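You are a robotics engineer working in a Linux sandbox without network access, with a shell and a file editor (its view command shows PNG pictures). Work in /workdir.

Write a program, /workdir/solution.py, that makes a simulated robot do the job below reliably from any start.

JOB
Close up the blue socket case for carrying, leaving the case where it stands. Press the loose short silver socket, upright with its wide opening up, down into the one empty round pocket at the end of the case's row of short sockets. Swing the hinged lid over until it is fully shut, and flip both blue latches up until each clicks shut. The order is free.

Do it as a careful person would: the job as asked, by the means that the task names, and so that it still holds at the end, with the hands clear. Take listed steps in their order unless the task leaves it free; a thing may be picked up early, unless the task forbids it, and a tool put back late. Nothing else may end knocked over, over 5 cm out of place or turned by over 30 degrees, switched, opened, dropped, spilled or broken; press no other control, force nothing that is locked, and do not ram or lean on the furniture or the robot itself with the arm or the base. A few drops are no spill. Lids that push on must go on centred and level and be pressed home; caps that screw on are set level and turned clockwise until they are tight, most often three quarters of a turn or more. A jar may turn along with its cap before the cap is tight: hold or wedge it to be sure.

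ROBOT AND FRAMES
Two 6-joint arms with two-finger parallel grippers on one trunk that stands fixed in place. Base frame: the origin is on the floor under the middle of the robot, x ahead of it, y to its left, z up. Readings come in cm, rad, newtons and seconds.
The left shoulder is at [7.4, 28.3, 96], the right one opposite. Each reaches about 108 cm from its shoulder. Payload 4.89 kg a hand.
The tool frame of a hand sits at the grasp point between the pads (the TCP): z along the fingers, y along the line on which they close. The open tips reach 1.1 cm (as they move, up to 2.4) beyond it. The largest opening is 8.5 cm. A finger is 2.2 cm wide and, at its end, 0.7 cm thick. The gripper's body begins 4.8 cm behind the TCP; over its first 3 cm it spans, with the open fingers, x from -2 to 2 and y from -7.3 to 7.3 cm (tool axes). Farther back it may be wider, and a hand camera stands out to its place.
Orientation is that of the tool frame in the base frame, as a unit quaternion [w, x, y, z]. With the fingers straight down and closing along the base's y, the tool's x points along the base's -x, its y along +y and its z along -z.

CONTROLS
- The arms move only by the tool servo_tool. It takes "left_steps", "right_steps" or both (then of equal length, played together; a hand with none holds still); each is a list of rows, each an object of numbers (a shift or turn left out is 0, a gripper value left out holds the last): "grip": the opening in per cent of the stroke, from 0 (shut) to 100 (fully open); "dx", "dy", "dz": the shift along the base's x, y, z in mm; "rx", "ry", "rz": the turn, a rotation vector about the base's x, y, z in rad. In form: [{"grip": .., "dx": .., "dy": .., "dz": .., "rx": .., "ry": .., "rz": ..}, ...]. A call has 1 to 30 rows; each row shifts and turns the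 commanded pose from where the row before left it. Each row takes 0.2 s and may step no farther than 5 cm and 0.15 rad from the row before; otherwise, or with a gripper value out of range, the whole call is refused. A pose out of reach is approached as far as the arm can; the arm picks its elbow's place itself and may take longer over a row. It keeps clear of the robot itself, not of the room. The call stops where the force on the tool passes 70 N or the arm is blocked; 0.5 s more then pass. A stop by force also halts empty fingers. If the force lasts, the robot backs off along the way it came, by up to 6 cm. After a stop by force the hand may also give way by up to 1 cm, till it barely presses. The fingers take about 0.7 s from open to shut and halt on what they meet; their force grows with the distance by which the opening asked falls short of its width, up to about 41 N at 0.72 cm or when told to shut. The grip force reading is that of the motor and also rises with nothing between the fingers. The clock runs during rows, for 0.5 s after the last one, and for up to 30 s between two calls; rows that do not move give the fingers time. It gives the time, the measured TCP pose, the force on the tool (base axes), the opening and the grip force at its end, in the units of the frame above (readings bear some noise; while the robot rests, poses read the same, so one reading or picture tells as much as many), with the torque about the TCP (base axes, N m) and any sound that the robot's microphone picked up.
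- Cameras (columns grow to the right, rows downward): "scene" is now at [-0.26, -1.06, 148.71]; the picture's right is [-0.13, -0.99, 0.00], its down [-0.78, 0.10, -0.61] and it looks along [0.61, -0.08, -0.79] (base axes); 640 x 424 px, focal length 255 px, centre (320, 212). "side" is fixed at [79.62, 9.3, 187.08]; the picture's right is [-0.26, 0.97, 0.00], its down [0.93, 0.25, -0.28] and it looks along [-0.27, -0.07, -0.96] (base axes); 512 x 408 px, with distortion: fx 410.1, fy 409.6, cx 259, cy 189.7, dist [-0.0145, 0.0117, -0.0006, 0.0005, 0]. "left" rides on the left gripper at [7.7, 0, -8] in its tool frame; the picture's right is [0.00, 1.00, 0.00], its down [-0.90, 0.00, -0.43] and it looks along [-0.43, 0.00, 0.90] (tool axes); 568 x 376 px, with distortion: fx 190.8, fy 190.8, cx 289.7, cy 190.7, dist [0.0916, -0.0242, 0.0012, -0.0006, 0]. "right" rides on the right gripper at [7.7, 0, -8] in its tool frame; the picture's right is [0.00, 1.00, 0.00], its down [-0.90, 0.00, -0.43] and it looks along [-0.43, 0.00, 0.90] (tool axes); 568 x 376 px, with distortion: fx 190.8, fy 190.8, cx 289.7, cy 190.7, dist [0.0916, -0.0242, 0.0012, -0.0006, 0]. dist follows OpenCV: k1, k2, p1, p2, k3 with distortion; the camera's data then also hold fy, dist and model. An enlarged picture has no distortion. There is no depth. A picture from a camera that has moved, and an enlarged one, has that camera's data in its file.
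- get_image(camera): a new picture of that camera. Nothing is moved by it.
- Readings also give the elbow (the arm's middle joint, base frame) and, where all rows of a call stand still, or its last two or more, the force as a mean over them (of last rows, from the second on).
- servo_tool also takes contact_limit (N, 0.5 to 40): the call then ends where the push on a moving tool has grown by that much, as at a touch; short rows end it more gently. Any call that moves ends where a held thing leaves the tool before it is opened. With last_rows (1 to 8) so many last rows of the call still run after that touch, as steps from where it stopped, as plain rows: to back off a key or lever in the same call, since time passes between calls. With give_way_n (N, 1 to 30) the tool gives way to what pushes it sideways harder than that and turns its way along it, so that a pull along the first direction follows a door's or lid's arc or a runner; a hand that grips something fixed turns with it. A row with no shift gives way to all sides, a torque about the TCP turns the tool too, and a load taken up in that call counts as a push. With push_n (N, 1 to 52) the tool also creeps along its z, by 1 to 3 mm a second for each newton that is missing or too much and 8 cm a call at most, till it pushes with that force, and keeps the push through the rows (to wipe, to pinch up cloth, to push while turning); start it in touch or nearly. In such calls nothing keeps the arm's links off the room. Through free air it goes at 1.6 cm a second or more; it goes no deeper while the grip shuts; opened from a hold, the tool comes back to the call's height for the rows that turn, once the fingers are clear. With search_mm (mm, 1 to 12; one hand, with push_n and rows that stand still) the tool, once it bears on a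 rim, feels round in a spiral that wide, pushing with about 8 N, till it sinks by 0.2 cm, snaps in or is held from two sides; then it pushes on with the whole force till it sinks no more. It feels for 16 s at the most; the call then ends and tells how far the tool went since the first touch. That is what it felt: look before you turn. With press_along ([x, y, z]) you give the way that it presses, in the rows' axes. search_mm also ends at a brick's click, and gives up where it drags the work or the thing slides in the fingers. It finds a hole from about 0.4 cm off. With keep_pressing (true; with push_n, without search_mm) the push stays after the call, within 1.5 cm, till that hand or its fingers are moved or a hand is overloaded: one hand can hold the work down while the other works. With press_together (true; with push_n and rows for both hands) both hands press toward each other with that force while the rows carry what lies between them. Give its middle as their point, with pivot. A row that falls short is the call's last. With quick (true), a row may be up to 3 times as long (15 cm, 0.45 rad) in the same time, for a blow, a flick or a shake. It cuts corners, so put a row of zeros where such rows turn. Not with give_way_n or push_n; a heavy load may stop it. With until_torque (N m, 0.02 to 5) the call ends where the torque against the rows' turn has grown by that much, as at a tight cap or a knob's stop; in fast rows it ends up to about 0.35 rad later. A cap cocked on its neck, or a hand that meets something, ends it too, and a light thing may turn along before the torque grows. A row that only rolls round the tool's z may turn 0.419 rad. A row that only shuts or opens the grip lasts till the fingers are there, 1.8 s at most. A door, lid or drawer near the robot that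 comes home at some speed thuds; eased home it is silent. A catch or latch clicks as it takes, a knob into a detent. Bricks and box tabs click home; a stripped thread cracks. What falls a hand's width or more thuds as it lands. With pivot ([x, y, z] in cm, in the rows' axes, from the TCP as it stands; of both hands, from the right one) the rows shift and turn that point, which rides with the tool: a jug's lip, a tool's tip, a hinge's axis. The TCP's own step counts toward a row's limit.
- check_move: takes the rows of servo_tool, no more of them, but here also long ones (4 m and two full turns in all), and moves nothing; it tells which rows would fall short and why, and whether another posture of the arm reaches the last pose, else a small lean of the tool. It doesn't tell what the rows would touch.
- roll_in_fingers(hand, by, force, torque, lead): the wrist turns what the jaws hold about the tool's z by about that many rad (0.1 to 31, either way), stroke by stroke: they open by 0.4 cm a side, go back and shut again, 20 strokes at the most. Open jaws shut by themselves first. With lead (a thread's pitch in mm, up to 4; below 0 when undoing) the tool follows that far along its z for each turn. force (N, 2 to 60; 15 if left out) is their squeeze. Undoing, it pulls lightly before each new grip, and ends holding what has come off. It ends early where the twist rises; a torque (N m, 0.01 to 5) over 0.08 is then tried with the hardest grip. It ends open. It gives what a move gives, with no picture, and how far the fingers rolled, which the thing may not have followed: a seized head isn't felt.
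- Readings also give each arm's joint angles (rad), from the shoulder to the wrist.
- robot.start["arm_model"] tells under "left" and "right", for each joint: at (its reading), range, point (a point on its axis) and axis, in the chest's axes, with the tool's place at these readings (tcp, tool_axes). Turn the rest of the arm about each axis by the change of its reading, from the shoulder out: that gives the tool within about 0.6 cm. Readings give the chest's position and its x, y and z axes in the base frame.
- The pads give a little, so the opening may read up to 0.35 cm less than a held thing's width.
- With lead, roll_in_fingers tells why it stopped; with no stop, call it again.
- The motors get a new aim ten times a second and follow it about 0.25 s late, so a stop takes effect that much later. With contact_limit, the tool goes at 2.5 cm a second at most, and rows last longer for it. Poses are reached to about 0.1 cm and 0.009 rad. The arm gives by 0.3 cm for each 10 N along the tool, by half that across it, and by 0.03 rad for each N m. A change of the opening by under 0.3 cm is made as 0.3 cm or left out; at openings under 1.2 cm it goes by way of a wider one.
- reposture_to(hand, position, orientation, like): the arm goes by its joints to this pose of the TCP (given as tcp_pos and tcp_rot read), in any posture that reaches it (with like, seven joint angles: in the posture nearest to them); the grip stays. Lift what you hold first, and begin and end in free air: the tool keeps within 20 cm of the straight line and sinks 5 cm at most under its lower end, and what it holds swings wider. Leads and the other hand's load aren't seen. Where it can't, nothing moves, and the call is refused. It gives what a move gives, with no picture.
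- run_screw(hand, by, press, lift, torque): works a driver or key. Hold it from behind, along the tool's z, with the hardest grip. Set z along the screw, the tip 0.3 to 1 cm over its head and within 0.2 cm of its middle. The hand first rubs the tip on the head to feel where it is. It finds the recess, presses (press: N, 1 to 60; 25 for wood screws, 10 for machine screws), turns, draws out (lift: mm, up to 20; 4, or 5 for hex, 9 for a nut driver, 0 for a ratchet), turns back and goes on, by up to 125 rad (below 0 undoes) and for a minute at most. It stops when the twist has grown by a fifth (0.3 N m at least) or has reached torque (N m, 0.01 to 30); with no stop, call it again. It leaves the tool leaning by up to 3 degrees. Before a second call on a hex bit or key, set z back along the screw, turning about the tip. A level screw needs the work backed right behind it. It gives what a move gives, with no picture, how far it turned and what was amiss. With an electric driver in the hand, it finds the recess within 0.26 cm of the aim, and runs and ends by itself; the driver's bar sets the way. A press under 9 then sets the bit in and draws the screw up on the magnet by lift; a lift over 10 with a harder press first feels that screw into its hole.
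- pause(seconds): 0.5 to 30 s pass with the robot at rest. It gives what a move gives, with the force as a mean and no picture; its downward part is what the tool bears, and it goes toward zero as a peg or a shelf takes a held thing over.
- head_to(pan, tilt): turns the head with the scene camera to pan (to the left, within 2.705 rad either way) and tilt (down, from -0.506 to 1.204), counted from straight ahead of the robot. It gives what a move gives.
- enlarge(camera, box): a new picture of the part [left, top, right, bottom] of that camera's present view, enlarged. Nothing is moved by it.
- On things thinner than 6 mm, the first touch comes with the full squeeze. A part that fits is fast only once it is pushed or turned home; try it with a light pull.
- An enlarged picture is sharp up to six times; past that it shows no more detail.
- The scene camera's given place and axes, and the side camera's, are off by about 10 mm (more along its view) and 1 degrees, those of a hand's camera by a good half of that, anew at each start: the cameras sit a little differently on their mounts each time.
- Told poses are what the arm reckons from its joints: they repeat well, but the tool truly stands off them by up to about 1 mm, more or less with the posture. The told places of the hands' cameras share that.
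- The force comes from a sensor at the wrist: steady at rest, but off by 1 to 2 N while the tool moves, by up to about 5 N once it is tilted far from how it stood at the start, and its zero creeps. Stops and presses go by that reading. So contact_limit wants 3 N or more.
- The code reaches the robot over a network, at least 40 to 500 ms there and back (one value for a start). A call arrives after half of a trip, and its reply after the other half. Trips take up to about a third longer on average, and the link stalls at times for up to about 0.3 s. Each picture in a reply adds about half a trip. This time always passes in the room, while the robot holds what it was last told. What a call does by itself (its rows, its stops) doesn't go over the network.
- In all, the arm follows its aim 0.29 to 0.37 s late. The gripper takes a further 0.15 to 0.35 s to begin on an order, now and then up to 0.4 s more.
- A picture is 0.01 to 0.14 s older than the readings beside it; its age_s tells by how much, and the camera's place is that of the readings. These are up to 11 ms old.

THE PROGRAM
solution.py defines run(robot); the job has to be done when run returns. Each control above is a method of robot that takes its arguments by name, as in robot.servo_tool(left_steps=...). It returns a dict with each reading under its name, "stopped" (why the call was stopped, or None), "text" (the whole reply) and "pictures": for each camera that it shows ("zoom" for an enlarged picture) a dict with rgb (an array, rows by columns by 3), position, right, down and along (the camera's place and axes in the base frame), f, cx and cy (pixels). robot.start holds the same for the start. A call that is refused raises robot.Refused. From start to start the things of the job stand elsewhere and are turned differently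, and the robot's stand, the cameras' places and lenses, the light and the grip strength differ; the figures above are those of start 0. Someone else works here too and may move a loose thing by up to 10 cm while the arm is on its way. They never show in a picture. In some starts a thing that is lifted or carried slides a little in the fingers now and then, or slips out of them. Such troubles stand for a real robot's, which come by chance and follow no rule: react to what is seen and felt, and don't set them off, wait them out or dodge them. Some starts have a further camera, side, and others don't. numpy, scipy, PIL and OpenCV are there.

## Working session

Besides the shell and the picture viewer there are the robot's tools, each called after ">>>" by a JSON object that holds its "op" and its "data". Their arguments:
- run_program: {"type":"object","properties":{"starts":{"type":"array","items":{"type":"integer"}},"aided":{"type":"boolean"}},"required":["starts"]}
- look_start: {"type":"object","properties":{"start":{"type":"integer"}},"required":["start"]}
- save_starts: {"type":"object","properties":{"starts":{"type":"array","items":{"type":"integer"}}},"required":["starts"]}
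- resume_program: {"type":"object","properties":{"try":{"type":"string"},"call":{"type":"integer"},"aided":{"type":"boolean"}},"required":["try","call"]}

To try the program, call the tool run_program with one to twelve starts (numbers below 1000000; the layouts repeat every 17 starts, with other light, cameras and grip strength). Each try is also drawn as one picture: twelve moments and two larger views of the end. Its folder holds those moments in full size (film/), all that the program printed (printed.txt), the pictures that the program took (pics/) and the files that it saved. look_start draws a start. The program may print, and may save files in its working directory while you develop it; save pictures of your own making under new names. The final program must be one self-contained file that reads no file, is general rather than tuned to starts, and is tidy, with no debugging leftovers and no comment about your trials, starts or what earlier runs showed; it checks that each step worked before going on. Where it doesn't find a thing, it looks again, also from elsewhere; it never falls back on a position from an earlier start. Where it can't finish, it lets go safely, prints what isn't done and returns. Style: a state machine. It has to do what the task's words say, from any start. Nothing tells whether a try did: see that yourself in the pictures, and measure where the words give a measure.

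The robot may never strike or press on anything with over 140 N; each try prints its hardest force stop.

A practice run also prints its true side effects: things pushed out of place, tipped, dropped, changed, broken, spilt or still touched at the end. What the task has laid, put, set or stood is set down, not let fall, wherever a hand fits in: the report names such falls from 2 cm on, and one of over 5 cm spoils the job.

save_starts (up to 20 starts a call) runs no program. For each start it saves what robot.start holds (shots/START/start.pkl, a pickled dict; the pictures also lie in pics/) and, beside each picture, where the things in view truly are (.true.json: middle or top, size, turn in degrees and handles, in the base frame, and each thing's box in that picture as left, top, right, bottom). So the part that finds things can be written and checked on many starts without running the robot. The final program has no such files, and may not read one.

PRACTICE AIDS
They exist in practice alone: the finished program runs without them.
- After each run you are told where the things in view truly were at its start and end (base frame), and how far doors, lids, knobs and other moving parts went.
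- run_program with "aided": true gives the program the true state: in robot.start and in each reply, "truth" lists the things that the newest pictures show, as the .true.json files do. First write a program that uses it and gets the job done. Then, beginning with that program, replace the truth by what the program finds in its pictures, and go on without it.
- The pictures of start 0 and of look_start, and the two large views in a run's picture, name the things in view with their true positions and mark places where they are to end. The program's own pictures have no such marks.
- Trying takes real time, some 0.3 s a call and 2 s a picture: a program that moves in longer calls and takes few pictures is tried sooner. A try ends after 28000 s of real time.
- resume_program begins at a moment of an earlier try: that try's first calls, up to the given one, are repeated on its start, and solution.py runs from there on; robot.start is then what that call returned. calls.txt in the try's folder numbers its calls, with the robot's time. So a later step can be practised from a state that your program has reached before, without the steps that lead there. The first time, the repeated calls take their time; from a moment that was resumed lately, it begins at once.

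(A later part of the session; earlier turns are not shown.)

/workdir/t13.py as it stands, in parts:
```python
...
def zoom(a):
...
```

>>> {"op": "run_program", "data": {"starts": [2000,2001,2002,2003], "aided": false}}

```text
start 2000: the program ran to its end; ended at 186 s after 98 calls; force stops 0; side effects: none; picture: runs/041_start2000/film.png
truly, at the start (base frame, cm): 19 mm socket middle [78.4, -9.8, 79.3], turned 109.0 degrees; 19 mm socket pocket top [70.6, 2.4, 78.6], turned -47.0 degrees; socket case lid middle [81.3, 13.2, 84.0], turned to 147.7 degrees (shut 0.0, open 181.0); left case latch middle [53.4, 22.0, 79.4], turned to 80.8 degrees (shut 0.0, open 85.0); right case latch middle [53.5, 4.0, 79.4], turned to 80.8 degrees (shut 0.0, open 85.0)
truly, at the end (base frame, cm): 19 mm socket middle [70.6, 2.4, 79.9], turned 102.0 degrees; 19 mm socket pocket top [70.7, 2.4, 78.6], turned -47.0 degrees; socket case lid middle [64.2, 13.0, 82.6], turned to -0.0 degrees (shut 0.0, open 181.0); left case latch middle [55.1, 22.1, 81.1], turned to 0.0 degrees (shut 0.0, open 85.0); right case latch middle [55.3, 4.1, 81.1], turned to 0.0 degrees (shut 0.0, open 85.0)
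truly, parts that move: socket case lid turns from 0 (shut) to 181 (open) degrees: 147.7 at the start, -0 to 147.7 on the way, -0 at the end; left case latch turns from 0 (shut) to 85 (open) degrees: 80.8 at the start, 0 to 81 on the way, 0 at the end; right case latch turns from 0 (shut) to 85 (open) degrees: 80.8 at the start, 0 to 81 on the way, 0 at the end
The socket is seated and the case is latched.

start 2001: the program ran to its end; ended at 150 s after 74 calls; force stops 0; side effects: none; picture: runs/041_start2001/film.png
truly, at the start (base frame, cm): 19 mm socket middle [76.8, -18.6, 79.3], turned -53.0 degrees; 19 mm socket pocket top [75.6, 2.4, 78.6], turned -47.0 degrees; socket case lid middle [86.3, 13.2, 84.0], turned to 147.7 degrees (shut 0.0, open 181.0); left case latch middle [58.4, 22.0, 79.4], turned to 80.8 degrees (shut 0.0, open 85.0); right case latch middle [58.5, 4.0, 79.4], turned to 80.8 degrees (shut 0.0, open 85.0)
truly, at the end (base frame, cm): 19 mm socket middle [75.6, 2.5, 79.9], turned -48.0 degrees; 19 mm socket pocket top [75.6, 2.5, 78.6], turned -47.0 degrees; socket case lid middle [69.2, 13.1, 82.6], turned to -0.0 degrees (shut 0.0, open 181.0); left case latch middle [60.1, 22.1, 81.1], turned to 0.0 degrees (shut 0.0, open 85.0); right case latch middle [60.3, 4.1, 81.1], turned to 0.0 degrees (shut 0.0, open 85.0)
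truly, parts that move: socket case lid turns from 0 (shut) to 181 (open) degrees: 147.7 at the start, -0 to 147.7 on the way, -0 at the end; left case latch turns from 0 (shut) to 85 (open) degrees: 80.8 at the start, 0 to 81.1 on the way, 0 at the end; right case latch turns from 0 (shut) to 85 (open) degrees: 80.8 at the start, 0 to 81 on the way, 0 at the end
The socket is seated and the case is latched.

start 2002: the program ran to its end; ended at 157 s after 74 calls; force stops 0; side effects: none; picture: runs/041_start2002/film.png
truly, at the start (base frame, cm): 19 mm socket middle [95.7, -17.4, 79.3], turned 143.0 degrees; 19 mm socket pocket top [75.6, 7.4, 78.6], turned -47.0 degrees; socket case lid middle [86.3, 18.2, 84.0], turned to 147.7 degrees (shut 0.0, open 181.0); left case latch middle [58.4, 27.0, 79.4], turned to 80.8 degrees (shut 0.0, open 85.0); right case latch middle [58.5, 9.0, 79.4], turned to 80.8 degrees (shut 0.0, open 85.0)
truly, at the end (base frame, cm): 19 mm socket middle [75.6, 7.4, 79.9], turned 147.0 degrees; 19 mm socket pocket top [75.6, 7.4, 78.6], turned -47.0 degrees; socket case lid middle [69.2, 18.0, 82.6], turned to -0.0 degrees (shut 0.0, open 181.0); left case latch middle [60.1, 27.1, 81.1], turned to 0.0 degrees (shut 0.0, open 85.0); right case latch middle [60.3, 9.1, 81.1], turned to 0.0 degrees (shut 0.0, open 85.0)
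truly, parts that move: socket case lid turns from 0 (shut) to 181 (open) degrees: 147.7 at the start, -0 to 147.7 on the way, -0 at the end; left case latch turns from 0 (shut) to 85 (open) degrees: 80.8 at the start, 0 to 81.1 on the way, 0 at the end; right case latch turns from 0 (shut) to 85 (open) degrees: 80.8 at the start, 0 to 81 on the way, 0 at the end; fourth gear turns from 0 (shut) to 360 (open) degrees: 0.5 at the start, 0.5 to 0.5 on the way, 0.5 at the end; synchro sleeve slides from -5 (shut) to 5 (open) mm: 0.1 at the start, 0.1 to 0.1 on the way, 0.1 at the end; third gear turns from 0 (shut) to 360 (open) degrees: 0.3 at the start, 0.3 to 0.3 on the way, 0.3 at the end
The socket is seated and the case is latched.

start 2003: the program ran to its end; ended at 159 s after 87 calls; force stops 0; side effects: none; picture: runs/041_start2003/film.png
truly, at the start (base frame, cm): 19 mm socket middle [87.6, -20.8, 79.3], turned -5.0 degrees; 19 mm socket pocket top [70.6, 2.4, 78.6], turned -47.0 degrees; socket case lid middle [81.3, 13.2, 84.0], turned to 147.7 degrees (shut 0.0, open 181.0); left case latch middle [53.4, 22.0, 79.4], turned to 80.8 degrees (shut 0.0, open 85.0); right case latch middle [53.5, 4.0, 79.4], turned to 80.8 degrees (shut 0.0, open 85.0)
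truly, at the end (base frame, cm): 19 mm socket middle [70.6, 2.4, 79.9], turned -18.0 degrees; 19 mm socket pocket top [70.7, 2.4, 78.6], turned -47.0 degrees; socket case lid middle [64.2, 13.0, 82.6], turned to -0.0 degrees (shut 0.0, open 181.0); left case latch middle [55.1, 22.1, 81.1], turned to 0.0 degrees (shut 0.0, open 85.0); right case latch middle [55.3, 4.1, 81.1], turned to 0.0 degrees (shut 0.0, open 85.0)
truly, parts that move: socket case lid turns from 0 (shut) to 181 (open) degrees: 147.7 at the start, -0 to 147.7 on the way, -0 at the end; left case latch turns from 0 (shut) to 85 (open) degrees: 80.8 at the start, 0 to 81.1 on the way, 0 at the end; right case latch turns from 0 (shut) to 85 (open) degrees: 80.8 at the start, 0 to 81 on the way, 0 at the end; fourth gear turns from 0 (shut) to 360 (open) degrees: 0.5 at the start, 0.5 to 0.5 on the way, 0.5 at the end; synchro sleeve slides from -5 (shut) to 5 (open) mm: 0.1 at the start, 0.1 to 0.1 on the way, 0.1 at the end
The socket is seated and the case is latched.
```

```bash
cd /workdir && ls runs/041_start2000 runs/041_start2000/pics | head -70 | tr '\n' ' '; echo; for r in 2000 2001 2003; do echo $r; awk '{printf "%s%s ", ($4=="servo_tool"?"s":($4=="enlarge"?"E":$4)), ($4=="enlarge"?"("$1")":"")}' runs/041_start$r/calls.txt; echo; done; cat mont.py
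```

```text
runs/041_start2000: calls.txt film film.png pics printed.txt solution.py  runs/041_start2000/pics: 000_left.json 000_left.png 000_right.json 000_right.png 000_scene.json 000_scene.png 000_side.json 000_side.png 005_scene.json 005_scene.png 008_zoom.json 008_zoom.png 010_zoom.json 010_zoom.png 013_zoom.json 013_zoom.png 015_zoom.json 015_zoom.png 018_zoom.json 018_zoom.png 020_zoom.json 020_zoom.png 023_zoom.json 023_zoom.png 026_zoom.json 026_zoom.png 030_zoom.json 030_zoom.png 035_zoom.json 035_zoom.png 037_zoom.json 037_zoom.png 048_zoom.json 048_zoom.png 050_zoom.json 050_zoom.png 052_zoom.json 052_zoom.png 056_zoom.json 056_zoom.png 059_zoom.json 059_zoom.png 062_zoom.json 062_zoom.png 073_zoom.json 073_zoom.png 076_zoom.json 076_zoom.png 097_zoom.json 097_zoom.png 121_zoom.json 121_zoom.png 
2000
s s head_to get_image s E(6) s E(8) s E(10) s E(12) s E(14) s E(16) s E(18) s s E(21) s s E(24) s s s E(28) s E(30) s s s s s s s E(38) s E(40) s E(42) s s E(45) s s E(48) s E(50) s s s s s s s s E(59) s E(61) s s s s s s s s s s s s s s E(76) s s s s s s s s s s s s s s s s s s s E(96) s s 
2001
s s head_to get_image s E(6) s E(8) s E(10) s E(12) s E(14) s E(16) s E(18) s s E(21) s s E(24) s E(26) s s s s s s s s E(35) s E(37) s s s s s s s s s s s s s s E(52) s s s s s s s s s s s s s s s s s s s E(72) s s 
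2003
s s head_to get_image s E(6) s E(8) s E(10) s E(12) s E(14) s E(16) s E(18) s s E(21) s s E(24) s s s E(28) s E(30) s E(32) s s E(35) s s E(38) s E(40) s s s s s s s s E(49) s E(51) s s s s s s s s s s s s s s E(66) s s s s s s s s s s s s s s s s s s E(85) s s 
import sys
from PIL import Image
out=sys.argv[1]; cols=int(sys.argv[2]); ims=[Image.open(f).convert('RGB') for f in sys.argv[3:]]
w=max(i.width for i in ims); h=max(i.height for i in ims)
W=Image.new('RGB',(w*cols,h*((len(ims)+cols-1)//cols)))
for j,im in enumerate(ims): W.paste(im,((j%cols)*w,(j//cols)*h))
W.save(out)
```

```bash
cd /workdir && ls runs/041_start2003/pics/*zoom.png | xargs -n1 basename | tr '\n' ' '; cat > mz.py <<'E'
import sys,glob
from PIL import Image, ImageDraw
# mz.py out cols run:first:last ...
ims=[]
for a in sys.argv[3:]:
    r,i,j=a.split(':'); fs=sorted(glob.glob('runs/*start%s/pics/*zoom.png'%r)); last=sorted(set(f.split('/')[1] for f in fs))[-1]
    for f in [f for f in fs if last in f][int(i):int(j)]:
        im=Image.open(f).convert('RGB').resize((300,200)); ImageDraw.Draw(im).text((3,3),r+' '+f[-12:-9],fill=(255,0,0)); ims.append(im)
c=int(sys.argv[2]); W=Image.new('RGB',(300*c,200*((len(ims)+c-1)//c)))
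for k,im in enumerate(ims): W.paste(im,(k%c*300,k//c*200))
W.save(sys.argv[1])
E
python3 mz.py tmp/a.png 5 2000:7:17 2003:7:17
```

```text
007_zoom.png 010_zoom.png 012_zoom.png 015_zoom.png 017_zoom.png 020_zoom.png 022_zoom.png 025_zoom.png 029_zoom.png 034_zoom.png 036_zoom.png 038_zoom.png 042_zoom.png 046_zoom.png 048_zoom.png 060_zoom.png 062_zoom.png 084_zoom.png 107_zoom.png 
```

View /workdir/tmp/a.png

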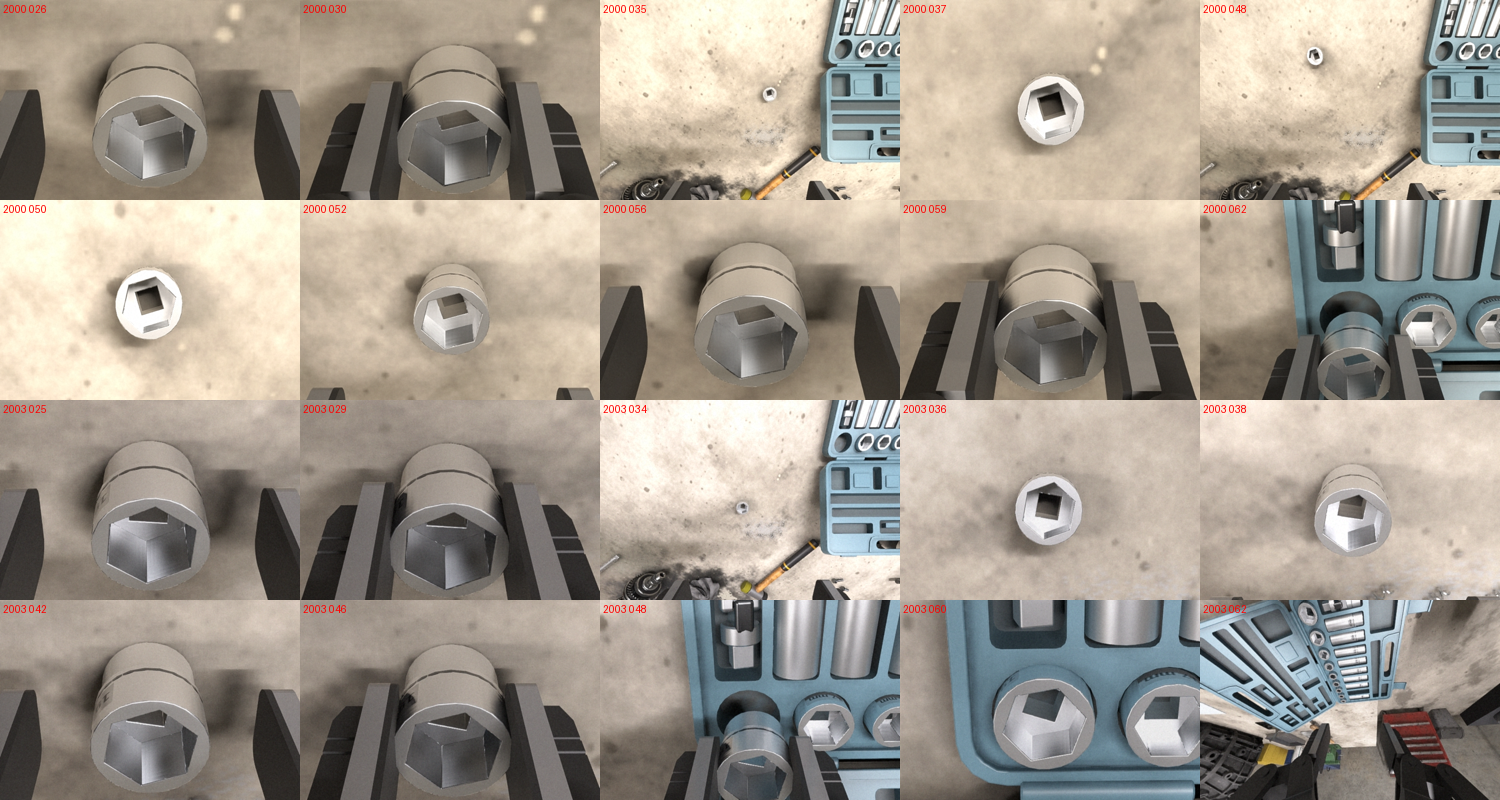

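>>> {"op": "run_program", "data": {"starts": [2004,2005,2006,2007,2008,2009,2010], "aided": false}}

```text
start 2004: the program ran to its end; ended at 158 s after 73 calls; force stops 0; side effects: none; picture: runs/042_start2004/film.png
truly, at the start (base frame, cm): 19 mm socket middle [70.5, -29.0, 79.3], turned -112.0 degrees; 19 mm socket pocket top [70.6, 2.4, 78.6], turned -47.0 degrees; socket case lid middle [81.3, 13.2, 84.0], turned to 147.7 degrees (shut 0.0, open 181.0); left case latch middle [53.4, 22.0, 79.4], turned to 80.8 degrees (shut 0.0, open 85.0); right case latch middle [53.5, 4.0, 79.4], turned to 80.8 degrees (shut 0.0, open 85.0)
truly, at the end (base frame, cm): 19 mm socket middle [70.7, 2.5, 79.9], turned -107.0 degrees; 19 mm socket pocket top [70.7, 2.4, 78.6], turned -47.0 degrees; socket case lid middle [64.2, 13.0, 82.6], turned to -0.0 degrees (shut 0.0, open 181.0); left case latch middle [55.1, 22.1, 81.1], turned to 0.0 degrees (shut 0.0, open 85.0); right case latch middle [55.3, 4.1, 81.1], turned to 0.0 degrees (shut 0.0, open 85.0)
truly, parts that move: socket case lid turns from 0 (shut) to 181 (open) degrees: 147.7 at the start, -0 to 147.7 on the way, -0 at the end; left case latch turns from 0 (shut) to 85 (open) degrees: 80.8 at the start, 0 to 81.1 on the way, 0 at the end; right case latch turns from 0 (shut) to 85 (open) degrees: 80.8 at the start, 0 to 81 on the way, 0 at the end; fourth gear turns from 0 (shut) to 360 (open) degrees: 0.5 at the start, 0.5 to 0.5 on the way, 0.5 at the end; synchro sleeve slides from -5 (shut) to 5 (open) mm: 0.1 at the start, 0.1 to 0.1 on the way, 0.1 at the end
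The socket is seated and the case is latched.

start 2005: the program ran to its end; ended at 168 s after 75 calls; force stops 0; side effects: none; picture: runs/042_start2005/film.png
truly, at the start (base frame, cm): 19 mm socket middle [90.4, -12.1, 79.3], turned -77.0 degrees; 19 mm socket pocket top [80.6, 7.4, 78.6], turned -47.0 degrees; socket case lid middle [91.3, 18.2, 84.0], turned to 147.7 degrees (shut 0.0, open 181.0); left case latch middle [63.4, 27.0, 79.4], turned to 80.8 degrees (shut 0.0, open 85.0); right case latch middle [63.5, 9.0, 79.4], turned to 80.8 degrees (shut 0.0, open 85.0)
truly, at the end (base frame, cm): 19 mm socket middle [80.6, 7.5, 79.9], turned -68.0 degrees; 19 mm socket pocket top [80.6, 7.5, 78.6], turned -47.0 degrees; socket case lid middle [74.2, 18.1, 82.6], turned to -0.0 degrees (shut 0.0, open 181.0); left case latch middle [65.1, 27.1, 81.1], turned to 0.0 degrees (shut 0.0, open 85.0); right case latch middle [65.3, 9.1, 81.1], turned to 0.0 degrees (shut 0.0, open 85.0)
truly, parts that move: socket case lid turns from 0 (shut) to 181 (open) degrees: 147.7 at the start, -0 to 147.7 on the way, -0 at the end; left case latch turns from 0 (shut) to 85 (open) degrees: 80.8 at the start, 0 to 81.1 on the way, 0 at the end; right case latch turns from 0 (shut) to 85 (open) degrees: 80.8 at the start, 0 to 81 on the way, 0 at the end; fourth gear turns from 0 (shut) to 360 (open) degrees: 0.5 at the start, 0.5 to 0.5 on the way, 0.5 at the end; synchro sleeve slides from -5 (shut) to 5 (open) mm: 0.1 at the start, 0.1 to 0.1 on the way, 0.1 at the end; third gear turns from 0 (shut) to 360 (open) degrees: 0.3 at the start, 0.3 to 0.3 on the way, 0.3 at the end
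The socket is seated and the case is latched.

start 2006: the program ran to its end; ended at 145 s after 74 calls; force stops 0; side effects: none; picture: runs/042_start2006/film.png
truly, at the start (base frame, cm): 19 mm socket middle [73.7, -32.2, 79.3], turned -90.0 degrees; 19 mm socket pocket top [70.6, 2.4, 78.6], turned -47.0 degrees; socket case lid middle [81.3, 13.2, 84.0], turned to 147.7 degrees (shut 0.0, open 181.0); left case latch middle [53.4, 22.0, 79.4], turned to 80.8 degrees (shut 0.0, open 85.0); right case latch middle [53.5, 4.0, 79.4], turned to 80.8 degrees (shut 0.0, open 85.0); 8 mm deep socket middle [65.4, 24.3, 79.6], turned -89.0 degrees; 9 mm deep socket middle [65.4, 19.3, 79.6], turned -90.0 degrees
truly, at the end (base frame, cm): 19 mm socket middle [70.7, 2.4, 79.9], turned -90.0 degrees; 19 mm socket pocket top [70.7, 2.5, 78.6], turned -47.0 degrees; socket case lid middle [64.2, 13.1, 82.6], turned to -0.0 degrees (shut 0.0, open 181.0); left case latch middle [55.1, 22.1, 81.1], turned to 0.0 degrees (shut 0.0, open 85.0); right case latch middle [55.3, 4.1, 81.1], turned to 0.0 degrees (shut 0.0, open 85.0)
truly, parts that move: socket case lid turns from 0 (shut) to 181 (open) degrees: 147.7 at the start, -0 to 147.7 on the way, -0 at the end; left case latch turns from 0 (shut) to 85 (open) degrees: 80.8 at the start, 0 to 81.1 on the way, 0 at the end; right case latch turns from 0 (shut) to 85 (open) degrees: 80.8 at the start, 0 to 81 on the way, 0 at the end; fourth gear turns from 0 (shut) to 360 (open) degrees: 0.5 at the start, 0.5 to 0.5 on the way, 0.5 at the end; synchro sleeve slides from -5 (shut) to 5 (open) mm: 0.1 at the start, 0.1 to 0.1 on the way, 0.1 at the end
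The socket is seated and the case is latched.

start 2007: the program ran to its end; ended at 147 s after 74 calls; force stops 0; side effects: none; picture: runs/042_start2007/film.png
truly, at the start (base frame, cm): 19 mm socket middle [93.7, -13.6, 79.3], turned 174.0 degrees; 19 mm socket pocket top [80.6, 2.4, 78.6], turned -47.0 degrees; socket case lid middle [91.3, 13.2, 84.0], turned to 147.7 degrees (shut 0.0, open 181.0); left case latch middle [63.4, 22.0, 79.4], turned to 80.8 degrees (shut 0.0, open 85.0); right case latch middle [63.5, 4.0, 79.4], turned to 80.8 degrees (shut 0.0, open 85.0)
truly, at the end (base frame, cm): 19 mm socket middle [80.6, 2.4, 79.9], turned 178.0 degrees; 19 mm socket pocket top [80.6, 2.5, 78.6], turned -47.0 degrees; socket case lid middle [74.2, 13.1, 82.6], turned to -0.0 degrees (shut 0.0, open 181.0); left case latch middle [65.1, 22.1, 81.1], turned to 0.0 degrees (shut 0.0, open 85.0); right case latch middle [65.3, 4.1, 81.1], turned to 0.0 degrees (shut 0.0, open 85.0)
truly, parts that move: socket case lid turns from 0 (shut) to 181 (open) degrees: 147.7 at the start, -0 to 147.7 on the way, -0 at the end; left case latch turns from 0 (shut) to 85 (open) degrees: 80.8 at the start, 0 to 81.1 on the way, 0 at the end; right case latch turns from 0 (shut) to 85 (open) degrees: 80.8 at the start, 0 to 81 on the way, 0 at the end
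The socket is seated and the case is latched.

start 2008: the program ran to its end; ended at 170 s after 76 calls; force stops 0; side effects: none; picture: runs/042_start2008/film.png
truly, at the start (base frame, cm): 19 mm socket middle [86.1, -18.3, 79.3], turned -153.0 degrees; 19 mm socket pocket top [75.6, 2.4, 78.6], turned -47.0 degrees; socket case lid middle [86.3, 13.2, 84.0], turned to 147.7 degrees (shut 0.0, open 181.0); left case latch middle [58.4, 22.0, 79.4], turned to 80.8 degrees (shut 0.0, open 85.0); right case latch middle [58.5, 4.0, 79.4], turned to 80.8 degrees (shut 0.0, open 85.0)
truly, at the end (base frame, cm): 19 mm socket middle [75.7, 2.5, 79.9], turned -154.0 degrees; 19 mm socket pocket top [75.7, 2.4, 78.6], turned -47.0 degrees; socket case lid middle [69.2, 13.0, 82.6], turned to -0.0 degrees (shut 0.0, open 181.0); left case latch middle [60.1, 22.1, 81.1], turned to 0.0 degrees (shut 0.0, open 85.0); right case latch middle [60.3, 4.1, 81.1], turned to 0.0 degrees (shut 0.0, open 85.0)
truly, parts that move: socket case lid turns from 0 (shut) to 181 (open) degrees: 147.7 at the start, -0 to 147.7 on the way, -0 at the end; left case latch turns from 0 (shut) to 85 (open) degrees: 80.8 at the start, 0 to 81.1 on the way, 0 at the end; right case latch turns from 0 (shut) to 85 (open) degrees: 80.8 at the start, 0 to 81 on the way, 0 at the end; fourth gear turns from 0 (shut) to 360 (open) degrees: 0.5 at the start, 0.5 to 0.5 on the way, 0.5 at the end
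The socket is seated and the case is latched.

start 2009: the program ran to its end; ended at 155 s after 74 calls; force stops 0; side effects: none; picture: runs/042_start2009/film.png
truly, at the start (base frame, cm): 19 mm socket middle [75.0, -21.4, 79.3], turned -3.0 degrees; 19 mm socket pocket top [70.6, 2.4, 78.6], turned -47.0 degrees; socket case lid middle [81.3, 13.2, 84.0], turned to 147.7 degrees (shut 0.0, open 181.0); left case latch middle [53.4, 22.0, 79.4], turned to 80.8 degrees (shut 0.0, open 85.0); right case latch middle [53.5, 4.0, 79.4], turned to 80.8 degrees (shut 0.0, open 85.0)
truly, at the end (base frame, cm): 19 mm socket middle [70.7, 2.4, 79.9], turned -6.0 degrees; 19 mm socket pocket top [70.6, 2.5, 78.6], turned -47.0 degrees; socket case lid middle [64.2, 13.1, 82.6], turned to -0.0 degrees (shut 0.0, open 181.0); left case latch middle [55.1, 22.1, 81.1], turned to 0.0 degrees (shut 0.0, open 85.0); right case latch middle [55.3, 4.1, 81.1], turned to 0.0 degrees (shut 0.0, open 85.0)
truly, parts that move: socket case lid turns from 0 (shut) to 181 (open) degrees: 147.7 at the start, -0 to 147.7 on the way, -0 at the end; left case latch turns from 0 (shut) to 85 (open) degrees: 80.8 at the start, 0 to 81.1 on the way, 0 at the end; right case latch turns from 0 (shut) to 85 (open) degrees: 80.8 at the start, 0 to 81 on the way, 0 at the end; fourth gear turns from 0 (shut) to 360 (open) degrees: 0.5 at the start, 0.5 to 0.5 on the way, 0.5 at the end
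The socket is seated and the case is latched.

start 2010: the program ran to its end; ended at 200 s after 98 calls; force stops 0; side effects: none; picture: runs/042_start2010/film.png
truly, at the start (base frame, cm): 19 mm socket middle [83.7, -17.1, 79.3], turned -103.0 degrees; 19 mm socket pocket top [80.6, 2.4, 78.6], turned -47.0 degrees; socket case lid middle [91.3, 13.2, 84.0], turned to 147.7 degrees (shut 0.0, open 181.0); left case latch middle [63.4, 22.0, 79.4], turned to 80.8 degrees (shut 0.0, open 85.0); right case latch middle [63.5, 4.0, 79.4], turned to 80.8 degrees (shut 0.0, open 85.0)
truly, at the end (base frame, cm): 19 mm socket middle [80.8, 2.5, 79.9], turned -104.0 degrees; 19 mm socket pocket top [80.7, 2.5, 78.6], turned -47.0 degrees; socket case lid middle [74.2, 13.0, 82.6], turned to -0.0 degrees (shut 0.0, open 181.0); left case latch middle [65.1, 22.1, 81.1], turned to 0.0 degrees (shut 0.0, open 85.0); right case latch middle [65.3, 4.1, 81.1], turned to 0.0 degrees (shut 0.0, open 85.0)
truly, parts that move: socket case lid turns from 0 (shut) to 181 (open) degrees: 147.7 at the start, -0 to 147.7 on the way, -0 at the end; left case latch turns from 0 (shut) to 85 (open) degrees: 80.8 at the start, 0 to 81.1 on the way, 0 at the end; right case latch turns from 0 (shut) to 85 (open) degrees: 80.8 at the start, 0 to 81 on the way, 0 at the end
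The socket is seated and the case is latched.
```

```bash
cd /workdir && python3 mz.py tmp/a.png 5 2010:7:21
```

```text
(no output)
```

View /workdir/tmp/a.png

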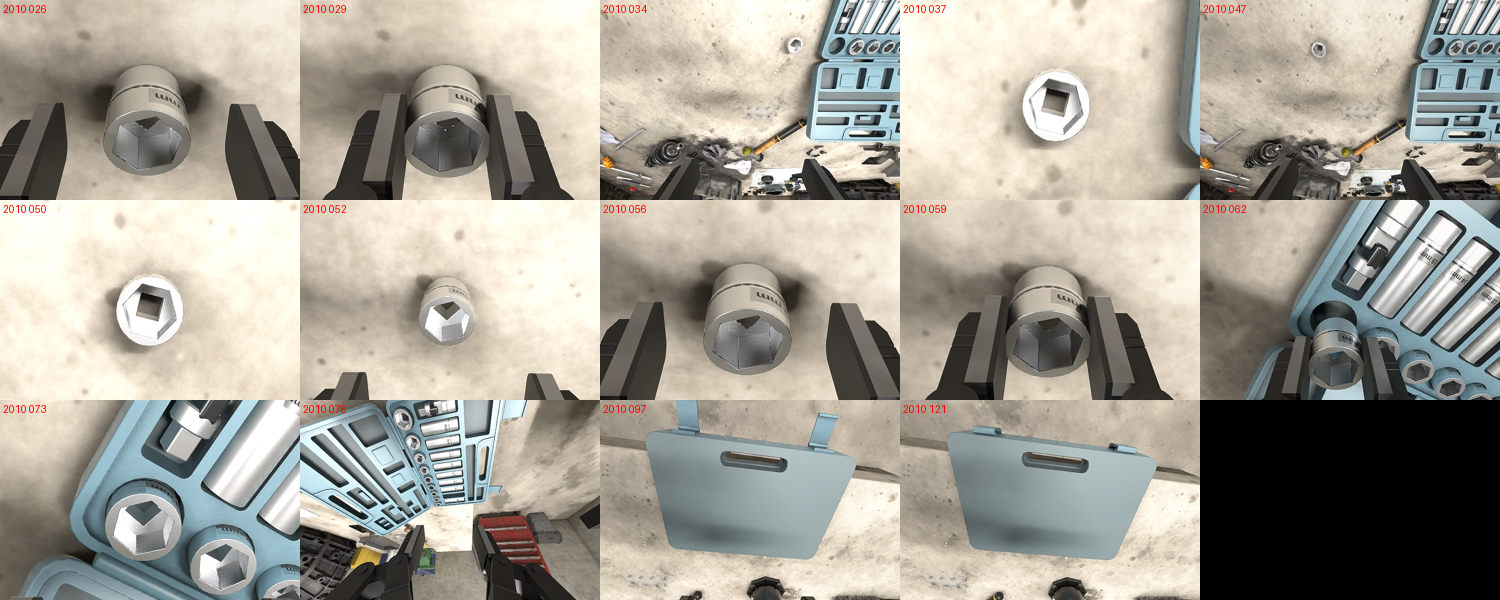

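>>> {"op": "run_program", "data": {"starts": [2011,2012,2013,2014,2015,2016], "aided": false}}

```text
start 2011: the program ran to its end; ended at 316 s after 154 calls; force stops 0; side effects: none; picture: runs/043_start2011/film.png
truly, at the start (base frame, cm): 19 mm socket middle [80.9, -20.5, 79.3], turned -25.0 degrees; 19 mm socket pocket top [75.6, -2.6, 78.6], turned -47.0 degrees; socket case lid middle [86.3, 8.2, 84.0], turned to 147.7 degrees (shut 0.0, open 181.0); left case latch middle [58.4, 17.0, 79.4], turned to 80.8 degrees (shut 0.0, open 85.0); right case latch middle [58.5, -1.0, 79.4], turned to 80.8 degrees (shut 0.0, open 85.0); 8 mm deep socket middle [70.4, 19.2, 79.6], turned -89.0 degrees; 9 mm deep socket middle [70.4, 14.3, 79.6], turned -90.0 degrees
truly, at the end (base frame, cm): 19 mm socket middle [75.6, -2.6, 79.9], turned -102.0 degrees; 19 mm socket pocket top [75.7, -2.6, 78.6], turned -47.0 degrees; socket case lid middle [69.2, 8.0, 82.6], turned to -0.0 degrees (shut 0.0, open 181.0); left case latch middle [60.1, 17.1, 81.1], turned to 0.0 degrees (shut 0.0, open 85.0); right case latch middle [60.3, -0.9, 81.1], turned to 0.0 degrees (shut 0.0, open 85.0)
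truly, parts that move: socket case lid turns from 0 (shut) to 181 (open) degrees: 147.7 at the start, -0 to 147.7 on the way, -0 at the end; left case latch turns from 0 (shut) to 85 (open) degrees: 80.8 at the start, 0 to 81.1 on the way, 0 at the end; right case latch turns from 0 (shut) to 85 (open) degrees: 80.8 at the start, 0 to 81 on the way, 0 at the end
The socket is seated and the case is latched.

start 2012: the program ran to its end; ended at 164 s after 88 calls; force stops 0; side effects: none; picture: runs/043_start2012/film.png
truly, at the start (base frame, cm): 19 mm socket middle [75.0, -16.8, 79.3], turned -142.0 degrees; 19 mm socket pocket top [75.6, -2.6, 78.6], turned -47.0 degrees; socket case lid middle [86.3, 8.2, 84.0], turned to 147.7 degrees (shut 0.0, open 181.0); left case latch middle [58.4, 17.0, 79.4], turned to 80.8 degrees (shut 0.0, open 85.0); right case latch middle [58.5, -1.0, 79.4], turned to 80.8 degrees (shut 0.0, open 85.0)
truly, at the end (base frame, cm): 19 mm socket middle [75.6, -2.5, 79.9], turned -137.0 degrees; 19 mm socket pocket top [75.6, -2.5, 78.6], turned -47.0 degrees; socket case lid middle [69.2, 8.1, 82.6], turned to -0.0 degrees (shut 0.0, open 181.0); left case latch middle [60.1, 17.1, 81.1], turned to 0.0 degrees (shut 0.0, open 85.0); right case latch middle [60.3, -0.9, 81.1], turned to 0.0 degrees (shut 0.0, open 85.0)
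truly, parts that move: socket case lid turns from 0 (shut) to 181 (open) degrees: 147.7 at the start, -0 to 147.7 on the way, -0 at the end; left case latch turns from 0 (shut) to 85 (open) degrees: 80.8 at the start, 0 to 81.1 on the way, 0 at the end; right case latch turns from 0 (shut) to 85 (open) degrees: 80.8 at the start, 0 to 81 on the way, 0 at the end
The socket is seated and the case is latched.

start 2013: the program ran to its end; ended at 169 s after 74 calls; force stops 0; side effects: none; picture: runs/043_start2013/film.png
truly, at the start (base frame, cm): 19 mm socket middle [77.4, -11.2, 79.3], turned -171.0 degrees; 19 mm socket pocket top [75.6, 2.4, 78.6], turned -47.0 degrees; socket case lid middle [86.3, 13.2, 84.0], turned to 147.7 degrees (shut 0.0, open 181.0); left case latch middle [58.4, 22.0, 79.4], turned to 80.8 degrees (shut 0.0, open 85.0); right case latch middle [58.5, 4.0, 79.4], turned to 80.8 degrees (shut 0.0, open 85.0)
truly, at the end (base frame, cm): 19 mm socket middle [75.6, 2.4, 79.9], turned -161.0 degrees; 19 mm socket pocket top [75.7, 2.4, 78.6], turned -47.0 degrees; socket case lid middle [69.2, 13.0, 82.6], turned to -0.0 degrees (shut 0.0, open 181.0); left case latch middle [60.1, 22.1, 81.1], turned to 0.0 degrees (shut 0.0, open 85.0); right case latch middle [60.3, 4.1, 81.1], turned to 0.0 degrees (shut 0.0, open 85.0)
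truly, parts that move: socket case lid turns from 0 (shut) to 181 (open) degrees: 147.7 at the start, -0 to 147.7 on the way, -0 at the end; left case latch turns from 0 (shut) to 85 (open) degrees: 80.8 at the start, 0 to 81.1 on the way, 0 at the end; right case latch turns from 0 (shut) to 85 (open) degrees: 80.8 at the start, 0 to 81 on the way, 0 at the end
The socket is seated and the case is latched.

start 2014: the program ran to its end; ended at 163 s after 74 calls; force stops 0; side effects: none; picture: runs/043_start2014/film.png
truly, at the start (base frame, cm): 19 mm socket middle [75.4, -29.7, 79.3], turned -172.0 degrees; 19 mm socket pocket top [75.6, 7.4, 78.6], turned -47.0 degrees; socket case lid middle [86.3, 18.2, 84.0], turned to 147.7 degrees (shut 0.0, open 181.0); left case latch middle [58.4, 27.0, 79.4], turned to 80.8 degrees (shut 0.0, open 85.0); right case latch middle [58.5, 9.0, 79.4], turned to 80.8 degrees (shut 0.0, open 85.0)
truly, at the end (base frame, cm): 19 mm socket middle [75.7, 7.5, 79.9], turned -167.0 degrees; 19 mm socket pocket top [75.7, 7.4, 78.6], turned -47.0 degrees; socket case lid middle [69.2, 18.0, 82.6], turned to -0.0 degrees (shut 0.0, open 181.0); left case latch middle [60.1, 27.1, 81.1], turned to 0.0 degrees (shut 0.0, open 85.0); right case latch middle [60.3, 9.1, 81.1], turned to 0.0 degrees (shut 0.0, open 85.0)
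truly, parts that move: socket case lid turns from 0 (shut) to 181 (open) degrees: 147.7 at the start, -0 to 147.7 on the way, -0 at the end; left case latch turns from 0 (shut) to 85 (open) degrees: 80.8 at the start, 0 to 81.1 on the way, 0 at the end; right case latch turns from 0 (shut) to 85 (open) degrees: 80.8 at the start, 0 to 81 on the way, 0 at the end; fourth gear turns from 0 (shut) to 360 (open) degrees: 0.5 at the start, 0.5 to 0.5 on the way, 0.5 at the end; synchro sleeve slides from -5 (shut) to 5 (open) mm: 0.1 at the start, 0.1 to 0.1 on the way, 0.1 at the end
The socket is seated and the case is latched.

start 2015: the program ran to its end; ended at 158 s after 73 calls; force stops 0; side effects: none; picture: runs/043_start2015/film.png
truly, at the start (base frame, cm): 19 mm socket middle [72.7, -33.3, 79.3], turned -167.0 degrees; 19 mm socket pocket top [70.6, -2.6, 78.6], turned -47.0 degrees; socket case lid middle [81.3, 8.2, 84.0], turned to 147.7 degrees (shut 0.0, open 181.0); left case latch middle [53.4, 17.0, 79.4], turned to 80.8 degrees (shut 0.0, open 85.0); right case latch middle [53.5, -1.0, 79.4], turned to 80.8 degrees (shut 0.0, open 85.0)
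truly, at the end (base frame, cm): 19 mm socket middle [70.7, -2.6, 79.9], turned -162.0 degrees; 19 mm socket pocket top [70.6, -2.5, 78.6], turned -47.0 degrees; socket case lid middle [64.2, 8.1, 82.6], turned to -0.0 degrees (shut 0.0, open 181.0); left case latch middle [55.1, 17.1, 81.1], turned to 0.0 degrees (shut 0.0, open 85.0); right case latch middle [55.3, -0.9, 81.1], turned to 0.0 degrees (shut 0.0, open 85.0)
truly, parts that move: socket case lid turns from 0 (shut) to 181 (open) degrees: 147.7 at the start, -0 to 147.7 on the way, -0 at the end; left case latch turns from 0 (shut) to 85 (open) degrees: 80.8 at the start, 0 to 81.1 on the way, 0 at the end; right case latch turns from 0 (shut) to 85 (open) degrees: 80.8 at the start, 0 to 81 on the way, 0 at the end; fourth gear turns from 0 (shut) to 360 (open) degrees: 0.5 at the start, 0.5 to 0.5 on the way, 0.5 at the end; synchro sleeve slides from -5 (shut) to 5 (open) mm: 0.1 at the start, 0.1 to 0.1 on the way, 0.1 at the end; third gear turns from 0 (shut) to 360 (open) degrees: 0.3 at the start, 0.3 to 0.3 on the way, 0.3 at the end
The socket is seated and the case is latched.

start 2016: the program ran to its end; ended at 148 s after 74 calls; force stops 0; side effects: none; picture: runs/043_start2016/film.png
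truly, at the start (base frame, cm): 19 mm socket middle [93.0, -34.0, 79.3], turned -83.0 degrees; 19 mm socket pocket top [75.6, -2.6, 78.6], turned -47.0 degrees; socket case lid middle [86.3, 8.2, 84.0], turned to 147.7 degrees (shut 0.0, open 181.0); left case latch middle [58.4, 17.0, 79.4], turned to 80.8 degrees (shut 0.0, open 85.0); right case latch middle [58.5, -1.0, 79.4], turned to 80.8 degrees (shut 0.0, open 85.0); 8 mm deep socket middle [70.4, 19.3, 79.6], turned -89.0 degrees; 9 mm deep socket middle [70.4, 14.3, 79.6], turned -90.0 degrees; 10 mm deep socket middle [70.4, 11.8, 79.6], turned -90.0 degrees
truly, at the end (base frame, cm): 19 mm socket middle [75.7, -2.5, 79.9], turned -82.0 degrees; 19 mm socket pocket top [75.7, -2.5, 78.6], turned -47.0 degrees; socket case lid middle [69.2, 8.0, 82.6], turned to -0.0 degrees (shut 0.0, open 181.0); left case latch middle [60.1, 17.1, 81.1], turned to 0.0 degrees (shut 0.0, open 85.0); right case latch middle [60.3, -0.9, 81.1], turned to 0.0 degrees (shut 0.0, open 85.0)
truly, parts that move: socket case lid turns from 0 (shut) to 181 (open) degrees: 147.7 at the start, -0 to 147.7 on the way, -0 at the end; left case latch turns from 0 (shut) to 85 (open) degrees: 80.8 at the start, 0 to 81.1 on the way, 0 at the end; right case latch turns from 0 (shut) to 85 (open) degrees: 80.8 at the start, 0 to 81 on the way, 0 at the end; fourth gear turns from 0 (shut) to 360 (open) degrees: 0.5 at the start, 0.5 to 0.5 on the way, 0.5 at the end; synchro sleeve slides from -5 (shut) to 5 (open) mm: 0.1 at the start, 0.1 to 0.1 on the way, 0.1 at the end
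The socket is seated and the case is latched.
```

```bash
cd /workdir && python3 mz.py tmp/a.png 6 2011:7:45 2012:7:13; awk '{printf "%s%s ", ($4=="servo_tool"?"s":($4=="enlarge"?"E":$4)), ($4=="enlarge"?"("$1")":"")}' runs/043_start2011/calls.txt
```

```text
s s head_to get_image s E(6) s E(8) s E(10) s E(12) s E(14) s E(16) s E(18) s s E(21) s s E(24) s s s E(28) s E(30) s E(32) s s E(35) s s E(38) s s s E(42) s E(44) s E(46) s s s s s s s E(54) s E(56) s E(58) s s s s s s s E(66) s E(68) s E(70) s s E(73) s s E(76) s s s E(80) s E(82) s E(84) s s E(87) s s E(90) s s s E(94) s E(96) s E(98) s s E(101) s s E(104) s E(106) s s s s s s s s E(115) s E(117) s s s s s s s s s s s s s s E(132) s s s s s s s s s s s s s s s s s s s E(152) s s 
```

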